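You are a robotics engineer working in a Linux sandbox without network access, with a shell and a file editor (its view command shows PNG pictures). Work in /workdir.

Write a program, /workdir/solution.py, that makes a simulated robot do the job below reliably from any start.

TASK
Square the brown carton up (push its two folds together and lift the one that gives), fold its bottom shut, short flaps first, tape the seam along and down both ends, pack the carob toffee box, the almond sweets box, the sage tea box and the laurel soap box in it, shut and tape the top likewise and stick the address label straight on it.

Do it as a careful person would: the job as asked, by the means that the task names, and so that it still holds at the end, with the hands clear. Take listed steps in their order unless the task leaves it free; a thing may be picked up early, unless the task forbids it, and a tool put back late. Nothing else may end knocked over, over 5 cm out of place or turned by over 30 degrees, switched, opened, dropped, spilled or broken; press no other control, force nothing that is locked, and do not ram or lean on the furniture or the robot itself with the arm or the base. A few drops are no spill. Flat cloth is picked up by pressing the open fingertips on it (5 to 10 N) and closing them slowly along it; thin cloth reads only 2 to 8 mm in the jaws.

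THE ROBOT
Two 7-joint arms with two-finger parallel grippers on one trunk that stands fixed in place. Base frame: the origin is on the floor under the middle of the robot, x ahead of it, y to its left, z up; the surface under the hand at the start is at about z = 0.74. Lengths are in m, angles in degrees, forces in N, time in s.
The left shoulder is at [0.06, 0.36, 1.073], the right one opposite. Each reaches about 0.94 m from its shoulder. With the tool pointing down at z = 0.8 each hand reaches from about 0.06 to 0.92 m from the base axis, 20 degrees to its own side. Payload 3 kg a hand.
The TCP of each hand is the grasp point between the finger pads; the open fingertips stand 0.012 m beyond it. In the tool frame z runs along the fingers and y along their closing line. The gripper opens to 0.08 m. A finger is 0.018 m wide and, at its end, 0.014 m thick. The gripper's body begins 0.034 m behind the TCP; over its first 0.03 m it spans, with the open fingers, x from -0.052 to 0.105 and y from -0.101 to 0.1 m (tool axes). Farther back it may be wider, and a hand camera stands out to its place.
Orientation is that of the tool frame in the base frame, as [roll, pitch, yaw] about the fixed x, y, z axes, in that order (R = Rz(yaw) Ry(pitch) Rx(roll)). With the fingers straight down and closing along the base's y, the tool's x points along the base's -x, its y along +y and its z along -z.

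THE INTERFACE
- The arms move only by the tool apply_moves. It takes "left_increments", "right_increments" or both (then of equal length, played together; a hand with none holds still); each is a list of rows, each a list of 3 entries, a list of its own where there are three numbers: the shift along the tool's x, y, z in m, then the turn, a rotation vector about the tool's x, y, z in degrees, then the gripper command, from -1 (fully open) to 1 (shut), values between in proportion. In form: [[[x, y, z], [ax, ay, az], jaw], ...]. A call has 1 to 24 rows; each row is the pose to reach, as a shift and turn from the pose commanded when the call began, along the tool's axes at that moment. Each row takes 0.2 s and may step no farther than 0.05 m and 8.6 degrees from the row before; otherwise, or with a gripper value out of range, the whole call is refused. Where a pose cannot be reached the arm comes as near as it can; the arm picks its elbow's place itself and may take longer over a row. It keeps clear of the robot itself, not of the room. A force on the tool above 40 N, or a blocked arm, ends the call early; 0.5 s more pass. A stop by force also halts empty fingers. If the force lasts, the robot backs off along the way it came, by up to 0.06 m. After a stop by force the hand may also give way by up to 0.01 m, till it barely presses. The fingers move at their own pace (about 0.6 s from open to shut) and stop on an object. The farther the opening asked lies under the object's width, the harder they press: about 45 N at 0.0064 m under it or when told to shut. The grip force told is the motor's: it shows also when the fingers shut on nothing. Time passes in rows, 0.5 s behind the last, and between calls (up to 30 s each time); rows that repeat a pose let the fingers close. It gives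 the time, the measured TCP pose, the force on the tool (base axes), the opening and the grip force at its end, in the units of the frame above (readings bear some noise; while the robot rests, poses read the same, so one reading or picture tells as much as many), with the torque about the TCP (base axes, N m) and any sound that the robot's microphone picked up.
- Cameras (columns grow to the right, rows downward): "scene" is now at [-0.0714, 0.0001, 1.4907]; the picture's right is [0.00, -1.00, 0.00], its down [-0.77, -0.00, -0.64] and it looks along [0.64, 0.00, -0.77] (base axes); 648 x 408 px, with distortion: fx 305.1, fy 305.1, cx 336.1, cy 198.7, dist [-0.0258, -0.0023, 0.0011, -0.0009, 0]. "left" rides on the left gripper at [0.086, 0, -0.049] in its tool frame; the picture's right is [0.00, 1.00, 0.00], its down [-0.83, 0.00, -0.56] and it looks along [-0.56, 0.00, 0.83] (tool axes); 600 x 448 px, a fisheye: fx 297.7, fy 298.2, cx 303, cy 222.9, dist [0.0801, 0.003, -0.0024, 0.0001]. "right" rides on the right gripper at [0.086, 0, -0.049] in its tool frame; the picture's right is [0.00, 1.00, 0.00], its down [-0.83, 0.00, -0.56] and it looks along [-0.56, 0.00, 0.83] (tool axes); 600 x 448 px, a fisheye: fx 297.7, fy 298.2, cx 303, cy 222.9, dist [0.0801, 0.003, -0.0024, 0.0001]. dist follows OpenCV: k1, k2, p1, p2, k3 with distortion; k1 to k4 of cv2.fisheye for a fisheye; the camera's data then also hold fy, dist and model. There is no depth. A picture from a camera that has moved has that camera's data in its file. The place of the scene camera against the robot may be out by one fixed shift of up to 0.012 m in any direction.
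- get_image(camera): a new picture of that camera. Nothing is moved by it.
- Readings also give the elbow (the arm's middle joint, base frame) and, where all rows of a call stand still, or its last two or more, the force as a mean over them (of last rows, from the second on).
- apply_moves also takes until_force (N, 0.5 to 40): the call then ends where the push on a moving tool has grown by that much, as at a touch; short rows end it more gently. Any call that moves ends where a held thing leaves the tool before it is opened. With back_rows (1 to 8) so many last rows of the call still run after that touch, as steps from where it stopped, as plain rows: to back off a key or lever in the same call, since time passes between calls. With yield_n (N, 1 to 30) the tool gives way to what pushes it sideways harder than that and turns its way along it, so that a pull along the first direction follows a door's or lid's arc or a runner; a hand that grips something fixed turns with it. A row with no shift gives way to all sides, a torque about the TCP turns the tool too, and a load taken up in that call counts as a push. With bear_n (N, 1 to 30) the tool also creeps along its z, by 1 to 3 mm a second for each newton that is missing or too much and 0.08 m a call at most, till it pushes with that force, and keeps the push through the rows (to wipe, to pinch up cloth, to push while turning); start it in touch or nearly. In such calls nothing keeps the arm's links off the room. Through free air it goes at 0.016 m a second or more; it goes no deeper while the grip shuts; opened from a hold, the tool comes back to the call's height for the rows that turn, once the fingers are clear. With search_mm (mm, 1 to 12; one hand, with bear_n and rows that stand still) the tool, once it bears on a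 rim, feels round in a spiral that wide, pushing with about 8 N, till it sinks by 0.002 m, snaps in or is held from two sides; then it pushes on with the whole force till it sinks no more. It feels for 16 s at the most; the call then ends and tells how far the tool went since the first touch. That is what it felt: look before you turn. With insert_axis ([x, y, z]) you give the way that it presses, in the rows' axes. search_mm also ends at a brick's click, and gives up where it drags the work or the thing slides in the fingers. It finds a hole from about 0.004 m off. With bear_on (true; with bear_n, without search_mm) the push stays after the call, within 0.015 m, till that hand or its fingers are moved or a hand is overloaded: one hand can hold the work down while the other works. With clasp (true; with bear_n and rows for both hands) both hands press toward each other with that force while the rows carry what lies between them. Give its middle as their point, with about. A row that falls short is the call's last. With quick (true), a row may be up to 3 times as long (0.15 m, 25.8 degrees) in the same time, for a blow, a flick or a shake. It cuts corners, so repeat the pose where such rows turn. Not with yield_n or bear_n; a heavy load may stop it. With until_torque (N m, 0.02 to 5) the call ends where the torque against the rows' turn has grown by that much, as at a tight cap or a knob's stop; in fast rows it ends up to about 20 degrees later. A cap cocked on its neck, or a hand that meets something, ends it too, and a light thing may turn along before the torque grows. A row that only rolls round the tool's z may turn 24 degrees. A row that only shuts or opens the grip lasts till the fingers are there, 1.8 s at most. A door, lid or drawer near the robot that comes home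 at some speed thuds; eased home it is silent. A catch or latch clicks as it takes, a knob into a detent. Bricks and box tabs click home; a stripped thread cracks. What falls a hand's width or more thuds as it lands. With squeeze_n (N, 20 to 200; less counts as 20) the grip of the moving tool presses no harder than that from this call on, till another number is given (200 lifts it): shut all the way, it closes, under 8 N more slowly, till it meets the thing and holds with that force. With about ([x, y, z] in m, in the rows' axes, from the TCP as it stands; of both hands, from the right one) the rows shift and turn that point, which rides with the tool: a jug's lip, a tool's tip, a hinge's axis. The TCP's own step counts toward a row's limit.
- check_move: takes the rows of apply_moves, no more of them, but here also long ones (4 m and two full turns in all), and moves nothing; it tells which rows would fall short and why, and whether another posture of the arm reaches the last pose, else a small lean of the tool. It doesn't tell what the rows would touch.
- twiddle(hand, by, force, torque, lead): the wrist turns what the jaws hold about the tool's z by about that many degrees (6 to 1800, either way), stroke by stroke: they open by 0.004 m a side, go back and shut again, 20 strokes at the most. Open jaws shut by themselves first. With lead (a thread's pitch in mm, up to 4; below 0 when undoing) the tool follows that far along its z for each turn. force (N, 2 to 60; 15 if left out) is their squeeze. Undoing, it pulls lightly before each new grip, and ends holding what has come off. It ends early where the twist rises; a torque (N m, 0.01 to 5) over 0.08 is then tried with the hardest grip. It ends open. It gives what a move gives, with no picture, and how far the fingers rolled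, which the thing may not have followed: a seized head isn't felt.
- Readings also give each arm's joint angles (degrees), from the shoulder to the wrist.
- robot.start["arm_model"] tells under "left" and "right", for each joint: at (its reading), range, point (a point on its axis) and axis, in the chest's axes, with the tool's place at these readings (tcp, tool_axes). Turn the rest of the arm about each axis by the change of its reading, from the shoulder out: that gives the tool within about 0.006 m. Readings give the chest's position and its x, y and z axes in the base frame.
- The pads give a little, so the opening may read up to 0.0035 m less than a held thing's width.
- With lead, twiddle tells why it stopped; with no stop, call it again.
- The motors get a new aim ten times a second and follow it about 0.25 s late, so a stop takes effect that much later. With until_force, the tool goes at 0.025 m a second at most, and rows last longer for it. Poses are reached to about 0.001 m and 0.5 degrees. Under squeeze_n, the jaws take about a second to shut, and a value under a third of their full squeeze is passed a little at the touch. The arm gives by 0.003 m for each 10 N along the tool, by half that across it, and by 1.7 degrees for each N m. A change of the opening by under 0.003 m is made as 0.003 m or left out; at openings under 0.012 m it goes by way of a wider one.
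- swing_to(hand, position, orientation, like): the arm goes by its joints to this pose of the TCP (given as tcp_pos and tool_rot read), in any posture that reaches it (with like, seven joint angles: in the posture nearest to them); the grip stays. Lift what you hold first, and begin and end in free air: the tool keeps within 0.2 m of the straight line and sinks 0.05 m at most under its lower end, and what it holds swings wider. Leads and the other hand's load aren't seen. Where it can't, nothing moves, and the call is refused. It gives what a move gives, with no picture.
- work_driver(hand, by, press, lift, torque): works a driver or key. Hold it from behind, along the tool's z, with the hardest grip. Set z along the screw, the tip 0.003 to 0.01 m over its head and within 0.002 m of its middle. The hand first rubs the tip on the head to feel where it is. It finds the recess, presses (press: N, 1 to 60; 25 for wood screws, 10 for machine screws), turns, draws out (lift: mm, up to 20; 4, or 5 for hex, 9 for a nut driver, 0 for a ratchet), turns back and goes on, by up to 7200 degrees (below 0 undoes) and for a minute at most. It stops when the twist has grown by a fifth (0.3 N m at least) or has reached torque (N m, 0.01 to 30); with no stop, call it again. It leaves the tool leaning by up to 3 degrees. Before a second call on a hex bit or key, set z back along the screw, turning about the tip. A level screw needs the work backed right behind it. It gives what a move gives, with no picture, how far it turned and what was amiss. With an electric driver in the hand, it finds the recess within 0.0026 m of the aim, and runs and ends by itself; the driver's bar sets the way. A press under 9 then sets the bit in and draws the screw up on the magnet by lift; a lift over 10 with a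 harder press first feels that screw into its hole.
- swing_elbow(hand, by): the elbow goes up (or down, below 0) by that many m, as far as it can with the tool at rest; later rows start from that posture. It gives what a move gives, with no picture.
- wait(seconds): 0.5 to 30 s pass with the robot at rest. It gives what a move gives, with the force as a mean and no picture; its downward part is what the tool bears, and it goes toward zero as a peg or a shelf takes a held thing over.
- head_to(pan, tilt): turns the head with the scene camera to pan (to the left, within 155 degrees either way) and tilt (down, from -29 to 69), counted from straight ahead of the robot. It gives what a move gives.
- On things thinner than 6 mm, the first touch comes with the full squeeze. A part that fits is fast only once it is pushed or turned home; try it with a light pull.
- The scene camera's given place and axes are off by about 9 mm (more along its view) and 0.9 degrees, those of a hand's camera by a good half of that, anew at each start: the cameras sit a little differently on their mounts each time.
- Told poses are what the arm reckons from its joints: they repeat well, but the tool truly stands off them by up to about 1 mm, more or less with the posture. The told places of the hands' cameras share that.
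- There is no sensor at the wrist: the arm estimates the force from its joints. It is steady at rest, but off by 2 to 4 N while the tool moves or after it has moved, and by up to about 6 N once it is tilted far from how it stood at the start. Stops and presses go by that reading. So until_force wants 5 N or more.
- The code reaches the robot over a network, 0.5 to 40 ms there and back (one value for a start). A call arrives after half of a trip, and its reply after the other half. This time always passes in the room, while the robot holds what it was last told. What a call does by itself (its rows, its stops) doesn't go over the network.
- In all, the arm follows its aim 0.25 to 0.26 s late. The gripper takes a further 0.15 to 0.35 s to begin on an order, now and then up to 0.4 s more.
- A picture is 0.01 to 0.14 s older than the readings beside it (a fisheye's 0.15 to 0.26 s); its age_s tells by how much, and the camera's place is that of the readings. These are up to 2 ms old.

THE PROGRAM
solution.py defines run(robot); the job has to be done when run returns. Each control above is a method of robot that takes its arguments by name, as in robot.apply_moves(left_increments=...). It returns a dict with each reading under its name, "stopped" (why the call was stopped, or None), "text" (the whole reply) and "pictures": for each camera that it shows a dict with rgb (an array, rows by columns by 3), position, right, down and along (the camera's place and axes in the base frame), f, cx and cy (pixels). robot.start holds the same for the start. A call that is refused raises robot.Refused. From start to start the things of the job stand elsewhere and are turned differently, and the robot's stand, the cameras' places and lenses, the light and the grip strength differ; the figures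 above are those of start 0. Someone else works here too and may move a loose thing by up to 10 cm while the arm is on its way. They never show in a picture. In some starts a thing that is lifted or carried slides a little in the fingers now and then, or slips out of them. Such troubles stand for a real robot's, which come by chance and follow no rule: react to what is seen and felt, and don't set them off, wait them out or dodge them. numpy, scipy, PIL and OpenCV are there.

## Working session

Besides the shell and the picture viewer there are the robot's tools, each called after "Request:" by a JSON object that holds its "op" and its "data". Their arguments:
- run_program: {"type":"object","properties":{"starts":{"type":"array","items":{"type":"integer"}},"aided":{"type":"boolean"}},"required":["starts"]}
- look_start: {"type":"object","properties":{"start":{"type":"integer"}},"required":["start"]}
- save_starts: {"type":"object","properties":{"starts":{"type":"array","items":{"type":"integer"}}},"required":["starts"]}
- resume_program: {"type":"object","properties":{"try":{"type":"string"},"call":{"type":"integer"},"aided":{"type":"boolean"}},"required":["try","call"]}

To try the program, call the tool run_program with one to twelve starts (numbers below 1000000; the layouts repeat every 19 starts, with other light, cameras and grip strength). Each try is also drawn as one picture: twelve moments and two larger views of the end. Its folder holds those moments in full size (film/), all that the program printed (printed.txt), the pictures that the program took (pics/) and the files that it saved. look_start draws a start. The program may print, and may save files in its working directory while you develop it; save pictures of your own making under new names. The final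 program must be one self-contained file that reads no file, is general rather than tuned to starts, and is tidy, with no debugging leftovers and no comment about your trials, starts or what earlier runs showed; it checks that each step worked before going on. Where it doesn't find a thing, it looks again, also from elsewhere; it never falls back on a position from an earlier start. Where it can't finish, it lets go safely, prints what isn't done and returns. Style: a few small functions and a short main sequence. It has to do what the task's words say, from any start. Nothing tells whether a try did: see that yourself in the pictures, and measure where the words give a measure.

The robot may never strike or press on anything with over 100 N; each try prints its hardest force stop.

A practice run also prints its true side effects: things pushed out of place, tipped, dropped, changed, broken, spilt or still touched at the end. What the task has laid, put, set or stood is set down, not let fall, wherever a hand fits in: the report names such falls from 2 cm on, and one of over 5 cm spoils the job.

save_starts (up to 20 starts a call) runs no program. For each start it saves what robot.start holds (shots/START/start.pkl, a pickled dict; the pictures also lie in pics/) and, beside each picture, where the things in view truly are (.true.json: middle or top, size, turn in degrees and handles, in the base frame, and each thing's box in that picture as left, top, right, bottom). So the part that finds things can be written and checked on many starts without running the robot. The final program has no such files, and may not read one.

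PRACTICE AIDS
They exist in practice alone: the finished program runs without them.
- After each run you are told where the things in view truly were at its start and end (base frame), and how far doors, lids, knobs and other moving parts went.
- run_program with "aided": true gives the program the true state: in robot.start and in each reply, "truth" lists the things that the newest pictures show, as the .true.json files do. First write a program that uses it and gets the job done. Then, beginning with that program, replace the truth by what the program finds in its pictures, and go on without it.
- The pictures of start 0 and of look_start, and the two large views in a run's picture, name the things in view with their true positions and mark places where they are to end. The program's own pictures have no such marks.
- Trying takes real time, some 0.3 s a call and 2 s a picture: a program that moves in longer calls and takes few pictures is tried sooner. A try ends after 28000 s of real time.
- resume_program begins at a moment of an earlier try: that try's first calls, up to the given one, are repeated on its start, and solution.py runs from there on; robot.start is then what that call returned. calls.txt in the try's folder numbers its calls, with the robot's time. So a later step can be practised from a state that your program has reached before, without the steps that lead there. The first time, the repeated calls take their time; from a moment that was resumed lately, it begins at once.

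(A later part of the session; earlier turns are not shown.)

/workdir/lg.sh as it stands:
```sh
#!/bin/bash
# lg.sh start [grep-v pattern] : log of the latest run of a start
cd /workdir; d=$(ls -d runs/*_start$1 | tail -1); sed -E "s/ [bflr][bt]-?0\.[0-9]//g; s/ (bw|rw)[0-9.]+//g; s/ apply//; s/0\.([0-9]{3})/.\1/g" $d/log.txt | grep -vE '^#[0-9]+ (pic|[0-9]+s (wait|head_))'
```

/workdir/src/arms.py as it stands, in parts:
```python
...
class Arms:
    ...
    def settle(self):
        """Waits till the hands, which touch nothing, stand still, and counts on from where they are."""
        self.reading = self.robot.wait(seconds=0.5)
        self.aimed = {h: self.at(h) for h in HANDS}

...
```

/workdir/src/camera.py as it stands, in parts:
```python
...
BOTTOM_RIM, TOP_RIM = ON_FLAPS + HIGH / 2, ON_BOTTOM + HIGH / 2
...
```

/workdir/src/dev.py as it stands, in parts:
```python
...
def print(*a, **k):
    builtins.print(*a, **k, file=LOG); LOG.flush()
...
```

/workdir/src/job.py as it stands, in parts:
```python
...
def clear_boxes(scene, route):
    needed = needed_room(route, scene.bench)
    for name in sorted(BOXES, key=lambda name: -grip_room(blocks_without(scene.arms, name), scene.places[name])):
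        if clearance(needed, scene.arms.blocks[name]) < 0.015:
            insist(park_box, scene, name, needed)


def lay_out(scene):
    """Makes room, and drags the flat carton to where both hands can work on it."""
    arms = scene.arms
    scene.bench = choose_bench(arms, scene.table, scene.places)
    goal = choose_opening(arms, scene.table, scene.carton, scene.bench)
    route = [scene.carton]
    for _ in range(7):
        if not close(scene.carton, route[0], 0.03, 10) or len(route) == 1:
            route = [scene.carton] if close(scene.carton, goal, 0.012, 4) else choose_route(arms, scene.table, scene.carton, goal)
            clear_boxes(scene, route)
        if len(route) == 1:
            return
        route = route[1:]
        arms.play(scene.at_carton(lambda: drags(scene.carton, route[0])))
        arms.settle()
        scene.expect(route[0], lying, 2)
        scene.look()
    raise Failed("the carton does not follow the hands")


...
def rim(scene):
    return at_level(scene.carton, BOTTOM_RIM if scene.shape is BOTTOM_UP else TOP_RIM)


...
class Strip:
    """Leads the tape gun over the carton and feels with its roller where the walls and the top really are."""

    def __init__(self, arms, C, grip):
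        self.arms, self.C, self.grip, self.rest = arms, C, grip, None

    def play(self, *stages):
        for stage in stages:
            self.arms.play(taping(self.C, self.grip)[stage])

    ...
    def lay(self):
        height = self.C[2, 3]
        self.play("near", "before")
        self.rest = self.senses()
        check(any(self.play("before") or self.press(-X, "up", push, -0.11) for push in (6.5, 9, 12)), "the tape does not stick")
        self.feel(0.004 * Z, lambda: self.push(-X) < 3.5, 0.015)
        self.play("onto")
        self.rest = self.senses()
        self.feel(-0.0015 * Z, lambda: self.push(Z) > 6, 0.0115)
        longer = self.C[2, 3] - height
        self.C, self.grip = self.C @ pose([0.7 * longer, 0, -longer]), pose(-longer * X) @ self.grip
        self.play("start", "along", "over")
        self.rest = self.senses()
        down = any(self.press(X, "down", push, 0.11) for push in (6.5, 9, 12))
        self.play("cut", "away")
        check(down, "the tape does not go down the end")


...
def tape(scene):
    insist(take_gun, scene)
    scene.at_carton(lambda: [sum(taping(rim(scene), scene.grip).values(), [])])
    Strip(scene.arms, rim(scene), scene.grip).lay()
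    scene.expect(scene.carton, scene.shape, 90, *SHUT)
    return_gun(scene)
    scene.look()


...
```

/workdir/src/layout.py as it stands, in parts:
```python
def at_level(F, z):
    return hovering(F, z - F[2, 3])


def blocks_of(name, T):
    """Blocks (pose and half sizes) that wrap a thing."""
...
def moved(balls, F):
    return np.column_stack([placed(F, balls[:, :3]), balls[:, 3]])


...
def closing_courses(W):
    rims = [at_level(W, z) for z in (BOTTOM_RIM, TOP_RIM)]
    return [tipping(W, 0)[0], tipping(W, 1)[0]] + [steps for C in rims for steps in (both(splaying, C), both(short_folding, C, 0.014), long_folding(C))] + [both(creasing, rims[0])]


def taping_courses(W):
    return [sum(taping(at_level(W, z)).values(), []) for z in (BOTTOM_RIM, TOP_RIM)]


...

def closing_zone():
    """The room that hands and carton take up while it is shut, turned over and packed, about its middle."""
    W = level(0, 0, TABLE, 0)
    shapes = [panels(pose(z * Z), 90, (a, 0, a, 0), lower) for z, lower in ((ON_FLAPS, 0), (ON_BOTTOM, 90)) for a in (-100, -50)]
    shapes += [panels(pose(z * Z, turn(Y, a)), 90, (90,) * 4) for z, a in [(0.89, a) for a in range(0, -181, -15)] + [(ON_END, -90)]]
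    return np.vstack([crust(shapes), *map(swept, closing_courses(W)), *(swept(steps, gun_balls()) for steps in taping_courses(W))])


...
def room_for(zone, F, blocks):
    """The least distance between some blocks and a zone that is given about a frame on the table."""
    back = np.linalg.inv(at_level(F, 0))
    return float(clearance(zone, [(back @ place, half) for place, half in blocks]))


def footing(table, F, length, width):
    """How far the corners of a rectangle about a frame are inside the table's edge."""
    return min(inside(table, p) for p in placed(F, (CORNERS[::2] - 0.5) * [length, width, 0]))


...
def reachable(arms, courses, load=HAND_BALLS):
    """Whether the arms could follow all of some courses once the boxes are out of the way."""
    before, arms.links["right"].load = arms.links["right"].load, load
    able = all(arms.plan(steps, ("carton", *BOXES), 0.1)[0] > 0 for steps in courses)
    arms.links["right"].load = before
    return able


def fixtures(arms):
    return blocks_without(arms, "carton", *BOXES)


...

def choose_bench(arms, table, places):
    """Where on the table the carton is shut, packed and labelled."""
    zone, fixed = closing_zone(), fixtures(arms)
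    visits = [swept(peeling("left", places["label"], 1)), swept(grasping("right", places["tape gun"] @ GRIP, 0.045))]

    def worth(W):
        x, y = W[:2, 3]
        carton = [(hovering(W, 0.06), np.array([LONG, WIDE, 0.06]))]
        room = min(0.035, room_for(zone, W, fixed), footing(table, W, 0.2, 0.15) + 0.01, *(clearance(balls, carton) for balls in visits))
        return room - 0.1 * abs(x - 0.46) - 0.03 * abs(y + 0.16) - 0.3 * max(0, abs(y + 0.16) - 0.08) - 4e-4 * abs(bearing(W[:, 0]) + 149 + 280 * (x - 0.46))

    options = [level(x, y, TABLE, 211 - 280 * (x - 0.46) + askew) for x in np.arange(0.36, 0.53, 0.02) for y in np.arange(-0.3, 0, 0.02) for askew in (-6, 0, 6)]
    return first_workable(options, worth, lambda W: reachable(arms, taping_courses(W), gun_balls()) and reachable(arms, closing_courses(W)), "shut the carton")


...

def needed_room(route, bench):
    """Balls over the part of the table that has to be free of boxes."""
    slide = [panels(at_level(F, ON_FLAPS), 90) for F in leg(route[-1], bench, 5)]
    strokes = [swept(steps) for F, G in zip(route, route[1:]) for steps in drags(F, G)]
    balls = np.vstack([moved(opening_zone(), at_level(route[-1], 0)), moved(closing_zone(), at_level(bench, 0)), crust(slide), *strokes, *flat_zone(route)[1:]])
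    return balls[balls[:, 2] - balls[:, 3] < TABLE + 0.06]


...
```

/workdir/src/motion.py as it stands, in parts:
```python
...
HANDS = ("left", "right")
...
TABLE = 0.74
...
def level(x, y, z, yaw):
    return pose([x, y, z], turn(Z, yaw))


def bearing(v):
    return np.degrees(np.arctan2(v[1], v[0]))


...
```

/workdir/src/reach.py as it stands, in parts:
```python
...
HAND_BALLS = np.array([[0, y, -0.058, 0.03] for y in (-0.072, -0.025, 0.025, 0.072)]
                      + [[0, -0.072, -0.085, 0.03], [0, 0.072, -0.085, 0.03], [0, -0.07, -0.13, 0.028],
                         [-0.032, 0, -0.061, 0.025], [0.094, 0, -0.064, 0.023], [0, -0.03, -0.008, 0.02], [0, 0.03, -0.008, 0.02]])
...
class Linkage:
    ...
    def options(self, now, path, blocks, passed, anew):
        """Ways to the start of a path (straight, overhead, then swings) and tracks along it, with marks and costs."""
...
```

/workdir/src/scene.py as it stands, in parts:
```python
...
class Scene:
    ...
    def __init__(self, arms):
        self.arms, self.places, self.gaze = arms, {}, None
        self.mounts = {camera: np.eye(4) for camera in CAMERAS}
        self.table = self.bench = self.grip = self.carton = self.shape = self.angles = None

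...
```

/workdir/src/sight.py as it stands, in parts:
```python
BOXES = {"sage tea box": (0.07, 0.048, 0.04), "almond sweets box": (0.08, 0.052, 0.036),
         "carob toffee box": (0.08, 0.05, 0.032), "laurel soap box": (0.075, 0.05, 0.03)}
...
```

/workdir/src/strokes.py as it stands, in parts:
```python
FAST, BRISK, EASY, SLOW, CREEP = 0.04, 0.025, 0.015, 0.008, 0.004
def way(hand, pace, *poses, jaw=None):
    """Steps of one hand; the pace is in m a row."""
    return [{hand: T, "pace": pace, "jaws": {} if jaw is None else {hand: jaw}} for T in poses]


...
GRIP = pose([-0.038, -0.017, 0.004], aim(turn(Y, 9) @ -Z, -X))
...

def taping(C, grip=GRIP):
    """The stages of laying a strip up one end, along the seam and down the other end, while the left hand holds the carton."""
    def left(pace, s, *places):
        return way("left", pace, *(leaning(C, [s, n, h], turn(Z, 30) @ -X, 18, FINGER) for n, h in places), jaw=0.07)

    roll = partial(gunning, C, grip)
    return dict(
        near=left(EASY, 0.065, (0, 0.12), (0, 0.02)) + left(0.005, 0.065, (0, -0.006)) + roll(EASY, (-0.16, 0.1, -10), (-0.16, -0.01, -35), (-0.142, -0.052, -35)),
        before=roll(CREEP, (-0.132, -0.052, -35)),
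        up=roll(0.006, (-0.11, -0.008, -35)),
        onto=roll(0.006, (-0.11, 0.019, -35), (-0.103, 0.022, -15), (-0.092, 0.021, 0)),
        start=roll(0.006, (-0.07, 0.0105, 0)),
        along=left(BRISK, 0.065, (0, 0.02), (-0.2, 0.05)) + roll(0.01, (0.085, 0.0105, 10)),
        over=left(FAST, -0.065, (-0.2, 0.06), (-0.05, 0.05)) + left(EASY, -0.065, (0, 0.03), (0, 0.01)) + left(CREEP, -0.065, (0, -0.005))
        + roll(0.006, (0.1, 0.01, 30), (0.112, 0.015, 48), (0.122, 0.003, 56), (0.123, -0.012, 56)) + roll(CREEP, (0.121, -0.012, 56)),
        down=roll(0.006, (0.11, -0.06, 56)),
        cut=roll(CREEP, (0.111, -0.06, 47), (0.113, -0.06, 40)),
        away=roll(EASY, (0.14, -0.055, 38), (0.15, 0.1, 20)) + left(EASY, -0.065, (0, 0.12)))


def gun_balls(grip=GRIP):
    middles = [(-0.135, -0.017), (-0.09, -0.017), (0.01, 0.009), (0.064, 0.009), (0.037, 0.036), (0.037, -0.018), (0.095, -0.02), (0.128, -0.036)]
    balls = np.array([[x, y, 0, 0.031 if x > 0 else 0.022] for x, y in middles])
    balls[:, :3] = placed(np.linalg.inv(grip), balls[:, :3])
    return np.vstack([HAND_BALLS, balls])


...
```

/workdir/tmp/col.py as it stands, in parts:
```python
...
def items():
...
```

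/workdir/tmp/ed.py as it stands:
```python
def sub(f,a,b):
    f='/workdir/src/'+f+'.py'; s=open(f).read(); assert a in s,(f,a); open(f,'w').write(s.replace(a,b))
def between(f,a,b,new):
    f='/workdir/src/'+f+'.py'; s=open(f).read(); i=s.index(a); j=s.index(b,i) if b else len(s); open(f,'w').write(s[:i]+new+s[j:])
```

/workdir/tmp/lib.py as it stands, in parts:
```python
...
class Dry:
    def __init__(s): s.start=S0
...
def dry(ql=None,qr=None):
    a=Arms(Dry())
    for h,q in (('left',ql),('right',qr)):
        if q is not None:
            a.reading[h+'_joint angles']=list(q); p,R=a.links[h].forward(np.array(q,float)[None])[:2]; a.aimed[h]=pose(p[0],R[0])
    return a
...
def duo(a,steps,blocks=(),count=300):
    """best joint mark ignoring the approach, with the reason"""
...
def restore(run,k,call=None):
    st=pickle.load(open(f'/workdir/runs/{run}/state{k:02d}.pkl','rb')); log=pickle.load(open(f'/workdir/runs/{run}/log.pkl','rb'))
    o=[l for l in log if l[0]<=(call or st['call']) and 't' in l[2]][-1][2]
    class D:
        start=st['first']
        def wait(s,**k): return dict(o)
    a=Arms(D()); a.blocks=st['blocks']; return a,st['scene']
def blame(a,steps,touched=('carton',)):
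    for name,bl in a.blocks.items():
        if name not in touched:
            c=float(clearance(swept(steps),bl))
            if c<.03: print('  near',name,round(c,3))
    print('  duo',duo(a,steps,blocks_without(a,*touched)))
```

```bash
cd /workdir && ./lg.sh 5 | sed -E 's/ (bb|fb|lb|rb|lw)[0-9.]+//g' | cut -c1-170; cat tmp/o1
```

```text
STEP 6 tape call 1 t 438.7
#2 444s R[.417 -.550 .941] F[-1.6 -0.1 0.9] w12
#3 445s R[.416 -.550 .863] F[-1.7 0.0 -0.1] w12
  ready 0 / 1 3.54 l0r1 0s
  note tape g (.454,-.526,7) err[-5 3] 0.9
#7 448s R[.419 -.547 .863] F[-1.4 -0.9 -1.1] w44
#8 449s R[.419 -.548 .823] F[-1.8 -0.8 -0.5] w44
#9 451s R[.419 -.548 .773] F[-1.2 -0.4 -1.1] w44
#10 453s R[.419 -.548 .773] F[-0.9 -0.4 -0.9] w22
#11 454s R[.419 -.547 .813] F[-1.6 -1.0 -4.7] w22
#12 457s R[.418 -.548 1.050] F[-1.7 0.5 -6.0] w22
#13 462s L[.521 .400 1.136] F[1.0 0.0 0.7] w12 bt1.4
#14 465s R[.519 -.400 1.217] F[-0.8 -1.4 -3.4] w22
  WITHDRAW ['3.59 l0r0', '-1.08 l0r2'] []
#15 469s L[.472 .340 1.157] F[0.5 1.2 0.3] w12
#16 470s R[.469 -.339 1.237] F[0.0 1.5 -5.4] w22
  WITHDRAW ['3.59 l0r0', '-1.08 l0r2', '-1.08 r2l0'] []
#17 473s L[.521 .280 1.197] F[-0.4 1.4 1.8] w12
#18 475s R[.518 -.281 1.277] F[-0.5 -0.2 -4.7] w22
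  WITHDRAW ['3.59 l0r0', '-1.08 l0r2', '-1.08 r2l0', '-1.08 r2l0'] []
#19 479s L[.471 .219 1.257] F[-0.2 0.9 0.5] w12
#20 481s R[.468 -.220 1.337] F[-1.7 -1.4 -3.2] w22
  WITHDRAW ['3.59 l0r0', '-1.08 l0r2', '-1.08 r2l0', '-1.08 r2l0', '-1.08 r2l0'] []
run:1618 tape:1466 at_carton:1226 approach:1219 ready:333
['3.59 l0r0', '-1.08 l0r2', '-1.08 r2l0', '-1.08 r2l0', '-1.08 r2l0'] []
END 23 in tape Failed('the arms find no way to their next place')
0 [2]W (0.48,-0.24,-161) 18 [1]O (0.48,-0.26,-85) 18 from (0.56,-0.23,-113) 38s
1 [4]W (0.46,-0.28,-155) 26 [1]O (0.48,-0.22,-85) 20 from (0.61,-0.24,-81) 56s
2 [40]there is no room to shut the carton 179s
3 [40]there is no room to shut the carton 161s
```

```bash
cd /workdir && pkill -f tmp/lay.py; cat > tmp/b.py <<'E'
exec(open('/workdir/tmp/lib.py').read())
a,sc=restore('063_start5',6,12); a.links['right'].load=gun_balls(); del a.blocks['tape gun']
C=at_level(sc['carton'],BOTTOM_RIM); print(C[:2,3],bearing(C[:,0])); st=sum(taping(C).values(),[]); blame(a,st)
print(duo(a,st))
for h in HANDS: print(h,a.options(h,st,['carton'],True)['marks'].round(2))
E
OMP_NUM_THREADS=1 python3 tmp/b.py
```

```text
[ 0.4839 -0.1716] -149.28083783400425
  near leaflet -0.037
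  duo (np.float64(-1.0849645270123125), 'r:hand@6')
(np.float64(0.667085787204446), 'b@18:20-28')
left [ 0.99  0.99  1.    1.    1.    1.    1.    0.91  1.    1.    0.92  0.99  0.99  0.98  0.55  1.    0.51  0.73 -0.4  -0.66 -2.83 -3.19 -3.19 -3.51]
right [  -1.08   -1.08   -1.08   -1.08   -1.08   -1.08   -1.08   -1.08   -1.08   -1.08   -1.08   -1.08   -1.08   -1.08   -1.09   -3.42  -16.28  -66.71 -228.02]
```

```bash
cd /workdir && cat > tmp/scanR.py <<'E'
exec(open('/workdir/tmp/lib.py').read())
import sys
a=dry(); out={}
for y in np.arange(-.32,0,.04)[int(sys.argv[1])::2]:
  for x in np.arange(.34,.53,.02):
    for off in (-12,-6,0,6,12):
        yaw=211-280*(x-.46)+off; W=level(x,y,TABLE,yaw); a.links['right'].load=gun_balls(); m=1
        for s in taping_courses(W):
            m=min(m,duo(a,s,count=100)[0])
            if m<0: break
        out[round(x,2),round(y,2),off]=m
pickle.dump(out,open(f'tmp/R{sys.argv[1]}.pkl','wb'))
E
time (OMP_NUM_THREADS=1 python3 tmp/scanR.py 0 & OMP_NUM_THREADS=1 python3 tmp/scanR.py 1; wait); cat > tmp/scanS.py <<'E'
exec(open('/workdir/tmp/lib.py').read())
R={**pickle.load(open('tmp/R0.pkl','rb')),**pickle.load(open('tmp/R1.pkl','rb'))}
for y in sorted({k[1] for k in R}): print('%5.2f'%y,*[''.join('#' if R[x,y,o]>.3 else '+' if R[x,y,o]>.1 else '.' for o in (-12,-6,0,6,12)) for x in sorted({k[0] for k in R})])
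L=pickle.load(open('tmp/lay.pkl','rb')); cz=closing_zone()
for n,l in (L.items() if isinstance(L,dict) else enumerate(L)):
    B={k:blocks_of(k,T) for k,T in l['things'].items() if k not in BOXES}; res=[]
    for (x,y,o),m in R.items():
        if m>.1:
            W=level(x,y,TABLE,211-280*(x-.46)+o); r={k[:4]:room_for(cz,W,b) for k,b in B.items()}; r['edge']=footing(l['table'],W,.2,.15)+.01; k=min(r,key=r.get); res.append((round(r[k]*1000),k,x,y,o))
    res.sort(reverse=True); print(n,'leaf(%.2f,%.2f,%d)'%(*l['things']['leaflet'][:2,3],bearing(l['things']['leaflet'][:,0])) if 'leaflet' in l['things'] else '',sum(r[0]>15 for r in res),*['%d%s(%.2f,%.2f,%d)'%r for r in res[:3]])
E
python3 tmp/scanS.py
```

```text
-0.32 ..... #.... ##+.. ####. ####+ ####+ .###+ ...#. ..... .....
-0.28 #+... ##+.. ####. ##### ##### +#### ##### ####+ ..##. .....
-0.24 ##+.. ####. ##### +#### .#### +#### ##### ##### ####+ ..##.
-0.20 +###+ +#### .#### .#### .#### .#### ##### +#### +###. .###.
-0.16 .#### .#### .#### .+### +#### ##### +#### +#### .###. .###.
-0.12 .##++ .#### +#### +#### ##### +#### +###+ .###. .###. .+#..
-0.08 ..... +...+ +#+++ +###+ ##### +###. .###. .##.. .+#.. .+#..
-0.04 ..... ..... ++... +#++. +##.. +##.. +##.. .##.. .+... ++...
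0 leaf(0.82,-0.26,-4) 17 34leaf(0.46,-0.28,-12) 32labe(0.46,-0.24,-12) 25leaf(0.46,-0.28,-6)
1 leaf(0.83,-0.34,-10) 9 38labe(0.48,-0.24,-12) 32tape(0.48,-0.28,-12) 31edge(0.46,-0.28,-12)
2 leaf(0.71,-0.25,0) 1 16labe(0.36,-0.08,12) 6edge(0.38,-0.28,6) 4edge(0.34,-0.12,12)
3 leaf(0.70,-0.20,-8) 1 16labe(0.36,-0.08,12) 13labe(0.34,-0.12,12) 12labe(0.34,-0.16,12)
4 leaf(0.71,-0.20,0) 1 17leaf(0.36,-0.20,-6) 15tape(0.36,-0.24,6) 14tape(0.38,-0.24,12)
5 leaf(0.70,-0.30,4) 1 18labe(0.34,-0.20,12) 14edge(0.34,-0.24,-6) 13labe(0.38,-0.08,12)
6 leaf(0.81,-0.39,-1) 2 16edge(0.48,-0.24,-12) 16edge(0.48,-0.28,-12) 13labe(0.48,-0.20,-12)
7 leaf(0.79,-0.19,-7) 2 18leaf(0.46,-0.12,-12) 17edge(0.44,-0.16,-12) 14leaf(0.44,-0.20,-6)
8 leaf(0.71,-0.10,-1) 0 13labe(0.38,-0.08,12) 13labe(0.38,-0.12,12) 12labe(0.38,-0.16,12)
9 leaf(0.72,-0.21,2) 1 18leaf(0.38,-0.12,12) 13tape(0.38,-0.16,12) 13labe(0.38,-0.08,12)
10 leaf(0.80,-0.21,0) 6 25leaf(0.46,-0.16,-12) 25leaf(0.44,-0.20,-6) 21tape(0.46,-0.20,-12)
11 leaf(0.73,-0.22,-2) 0 15labe(0.38,-0.12,12) 14labe(0.36,-0.12,0) 14labe(0.34,-0.20,6)
12 leaf(0.80,-0.25,-3) 28 33leaf(0.44,-0.24,-12) 31leaf(0.44,-0.28,-12) 28leaf(0.46,-0.20,-12)
13 leaf(0.77,-0.25,15) 13 26edge(0.40,-0.28,6) 25tape(0.40,-0.28,12) 24leaf(0.42,-0.24,-6)
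14 leaf(0.58,-0.22,-12) 0 12edge(0.34,-0.12,12) 9edge(0.34,-0.16,12) 7leaf(0.36,-0.08,12)
15 leaf(0.74,-0.36,-5) 2 17labe(0.36,-0.16,-6) 16labe(0.38,-0.20,12) 15labe(0.36,-0.20,0)
16 leaf(0.68,-0.11,16) 0 2leaf(0.38,-0.28,-6) 1leaf(0.38,-0.24,-12) 1leaf(0.36,-0.24,6)
17 leaf(0.74,-0.29,-7) 2 20labe(0.36,-0.20,6) 17labe(0.34,-0.20,0) 14edge(0.34,-0.16,-6)
18 leaf(0.82,-0.33,0) 28 43leaf(0.46,-0.20,-12) 35leaf(0.46,-0.20,-6) 34leaf(0.46,-0.24,-6)
real	3m24.761s
user	5m30.049s
sys	1m0.962s
```

```bash
cd /workdir && python3 - <<'E'
exec(open('tmp/ed.py').read())
sub('strokes','def taping(C, grip=GRIP):','def taping(C, lean, grip=GRIP):')
sub('strokes','''(-0.16, 0.1, -10), (-0.16, -0.01, -35), (-0.142, -0.052, -35)),''','''(-0.145, 0.1, lean / 3), (-0.145, -0.01, lean), (-0.14, -0.052, lean)),''')
sub('strokes','(-0.132, -0.052, -35)','(-0.13, -0.052, lean)')
sub('strokes','(-0.11, -0.008, -35)','(-0.11, -0.008, lean)')
sub('strokes','(-0.11, 0.019, -35), (-0.103, 0.022, -15)','(-0.11, 0.019, lean), (-0.103, 0.022, lean / 2)')
sub('layout','''def taping_courses(W):
    return [sum(taping(at_level(W, z)).values(), []) for z in (BOTTOM_RIM, TOP_RIM)]''','''def taping_courses(W, lean):
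    return [sum(taping(at_level(W, z), lean).values(), []) for z in (BOTTOM_RIM, TOP_RIM)]''')
sub('layout','def closing_zone():','def closing_zone(lean):')
sub('layout','for steps in taping_courses(W))])','for steps in taping_courses(W, lean))])')
sub('layout','def choose_bench(arms, table, places):','def choose_bench(arms, table, places, lean):')
sub('layout','zone, fixed = closing_zone(), fixtures(arms)','zone, fixed = closing_zone(lean), fixtures(arms)')
sub('layout','reachable(arms, taping_courses(W), gun_balls())','reachable(arms, taping_courses(W, lean), gun_balls())')
sub('layout','def needed_room(route, bench):','def needed_room(route, bench, lean):')
sub('layout','moved(closing_zone(), ','moved(closing_zone(lean), ')
sub('job','needed_room(route, scene.bench)','needed_room(route, scene.bench, scene.lean)')
sub('job','''    scene.bench = choose_bench(arms, scene.table, scene.places)''','''    scene.lean = gun_lean(arms)
    scene.bench = choose_bench(arms, scene.table, scene.places, scene.lean)''')
sub('job','''def lay_out(scene):''','''def gun_lean(arms):
    """The weaker the jaws, the farther the gun has to lean back to press on a wall without prying them open."""
    arms.play(way("right", EASY, arms.aimed["right"], jaw=0), squeeze_n=200)
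    arms.settle()
    return np.interp(arms.reading["right_gripper_force"], [24, 28, 33], [-32, -22, 0])


def lay_out(scene):''')
sub('job','''    def __init__(self, arms, C, grip):
        self.arms, self.C, self.grip, self.rest = arms, C, grip, None''','''    def __init__(self, arms, C, lean, grip):
        self.arms, self.C, self.lean, self.grip, self.rest = arms, C, lean, grip, None''')
sub('job','taping(self.C, self.grip)','taping(self.C, self.lean, self.grip)')
sub('job','[0.7 * longer, 0, -longer]','[np.sin(np.radians(10 - self.lean)) * longer, 0, -longer]')
sub('job','taping(rim(scene), scene.grip)','taping(rim(scene), scene.lean, scene.grip)')
sub('job','Strip(scene.arms, rim(scene), scene.grip)','Strip(scene.arms, rim(scene), scene.lean, scene.grip)')
sub('scene','self.bench = self.grip','self.bench = self.lean = self.grip')
E
cat > tmp/scanR.py <<'E'
exec(open('/workdir/tmp/lib.py').read())
import sys
a=dry(); out={}; mode=sys.argv[1]
for y in np.arange(-.32,0,.04):
  for x in np.arange(.34,.55,.04):
    for off in (-16,-8,0,8,16):
        yaw=211-280*(x-.46)+off; W=level(x,y,TABLE,yaw); a.links['right'].load=gun_balls() if mode!='c' else HAND_BALLS; m=(1,'')
        for k,s in enumerate(closing_courses(W) if mode=='c' else taping_courses(W,float(mode))):
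            r=duo(a,s,count=60); m=min(m,(r[0],str(k)+r[1]))
            if m[0]<0: break
        out[round(x,2),round(y,2),off]=m
pickle.dump(out,open(f'tmp/R{mode}.pkl','wb'))
print(mode,'x .34 .38 .42 .46 .50 .54; off -16..16')
for y in sorted({k[1] for k in out}): print('%5.2f'%y,*[''.join('#' if out[x,y,o][0]>.3 else '+' if out[x,y,o][0]>.1 else out[x,y,o][1][0] if mode=='c' else '.' for o in (-16,-8,0,8,16)) for x in sorted({k[0] for k in out})])
E
time (OMP_NUM_THREADS=1 python3 tmp/scanR.py c > tmp/o1 & (OMP_NUM_THREADS=1 python3 tmp/scanR.py 0; OMP_NUM_THREADS=1 python3 tmp/scanR.py -25) > tmp/o2; wait); cat tmp/o1 tmp/o2
```

```text
c x .34 .38 .42 .46 .50 .54; off -16..16
-0.32 00000 33000 66600 333#1 33333 03333
-0.28 30000 33000 366+0 3++## 3333# 00333
-0.24 31000 33300 666+1 ++### 333## 00333
-0.20 03000 33060 666+0 ##### 0+### 0033#
-0.16 01100 11060 0+000 ##### 0#### 000##
-0.12 01100 110+1 +0000 ##0#1 00### 000##
-0.08 01100 100+1 00000 +#000 00### 0000#
-0.04 00100 0000+ 00000 01000 000#0 0000#
0 x .34 .38 .42 .46 .50 .54; off -16..16
-0.32 +.... ##+.. ####. .#### ....# .....
-0.28 ##... ###+. .#### ##### ..### .....
-0.24 ###.. .###+ .#### +#### .#### ....#
-0.20 .###. .#### .+### +#### .#### ..###
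-0.16 .#### .+### .#### .#### .+### ..###
-0.12 .+#+# .#### .#### .#### .+### ..###
-0.08 ..... +#+++ .#### .#### .+### +.###
-0.04 ..... +.... .###+ .#### .+### #####
-25 x .34 .38 .42 .46 .50 .54; off -16..16
-0.32 +.... ##+.. ####. .#### ....# .....
-0.28 ##... ###+. .#### +#### ..### .....
-0.24 ###.. .###+ .#### .#### .#### ....#
-0.20 .###. .#### .+### +#### .#### ..###
-0.16 .#### .+### .#### .#### .+### ..###
-0.12 .+#+# .#### .#### .#### .+### ..##.
-0.08 ..... .#+++ .#### .#### .+##. +.##.
-0.04 ..... +.... .###+ .###. .+##. ####.
real	6m17.506s
user	8m35.534s
sys	1m21.728s
```

```bash
cd /workdir && wc -l src/*.py && cat mk.sh
```

```text
  141 src/arms.py
  145 src/camera.py
   55 src/dev.py
   62 src/devrun.py
  285 src/job.py
  219 src/layout.py
   87 src/motion.py
  136 src/reach.py
  122 src/scene.py
  139 src/sight.py
  241 src/strokes.py
 1632 total
#!/bin/bash
# mk.sh [stop step] [state.pkl] -> dev solution.py
cd /workdir; cat src/{motion,reach,arms,strokes,camera,sight,layout,scene,job,dev,devrun}.py > solution.py
python3 - "$@" >> solution.py <<'PY'
import sys,base64,pickle
a=sys.argv[1:]; print('STOP =',(int(a[0]) or None) if a else None)
print('RESUME =',repr(base64.b64encode(open(a[1],'rb').read()).decode()) if len(a)>1 else None)
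if len(a)>1: print('call',pickle.load(open(a[1],'rb'))['call'],file=sys.stderr)
PY
[ -n "$EXTRA" ] && cat $EXTRA >> solution.py
python3 -m py_compile solution.py && python3 -m pyflakes solution.py 2>/dev/null | head
```

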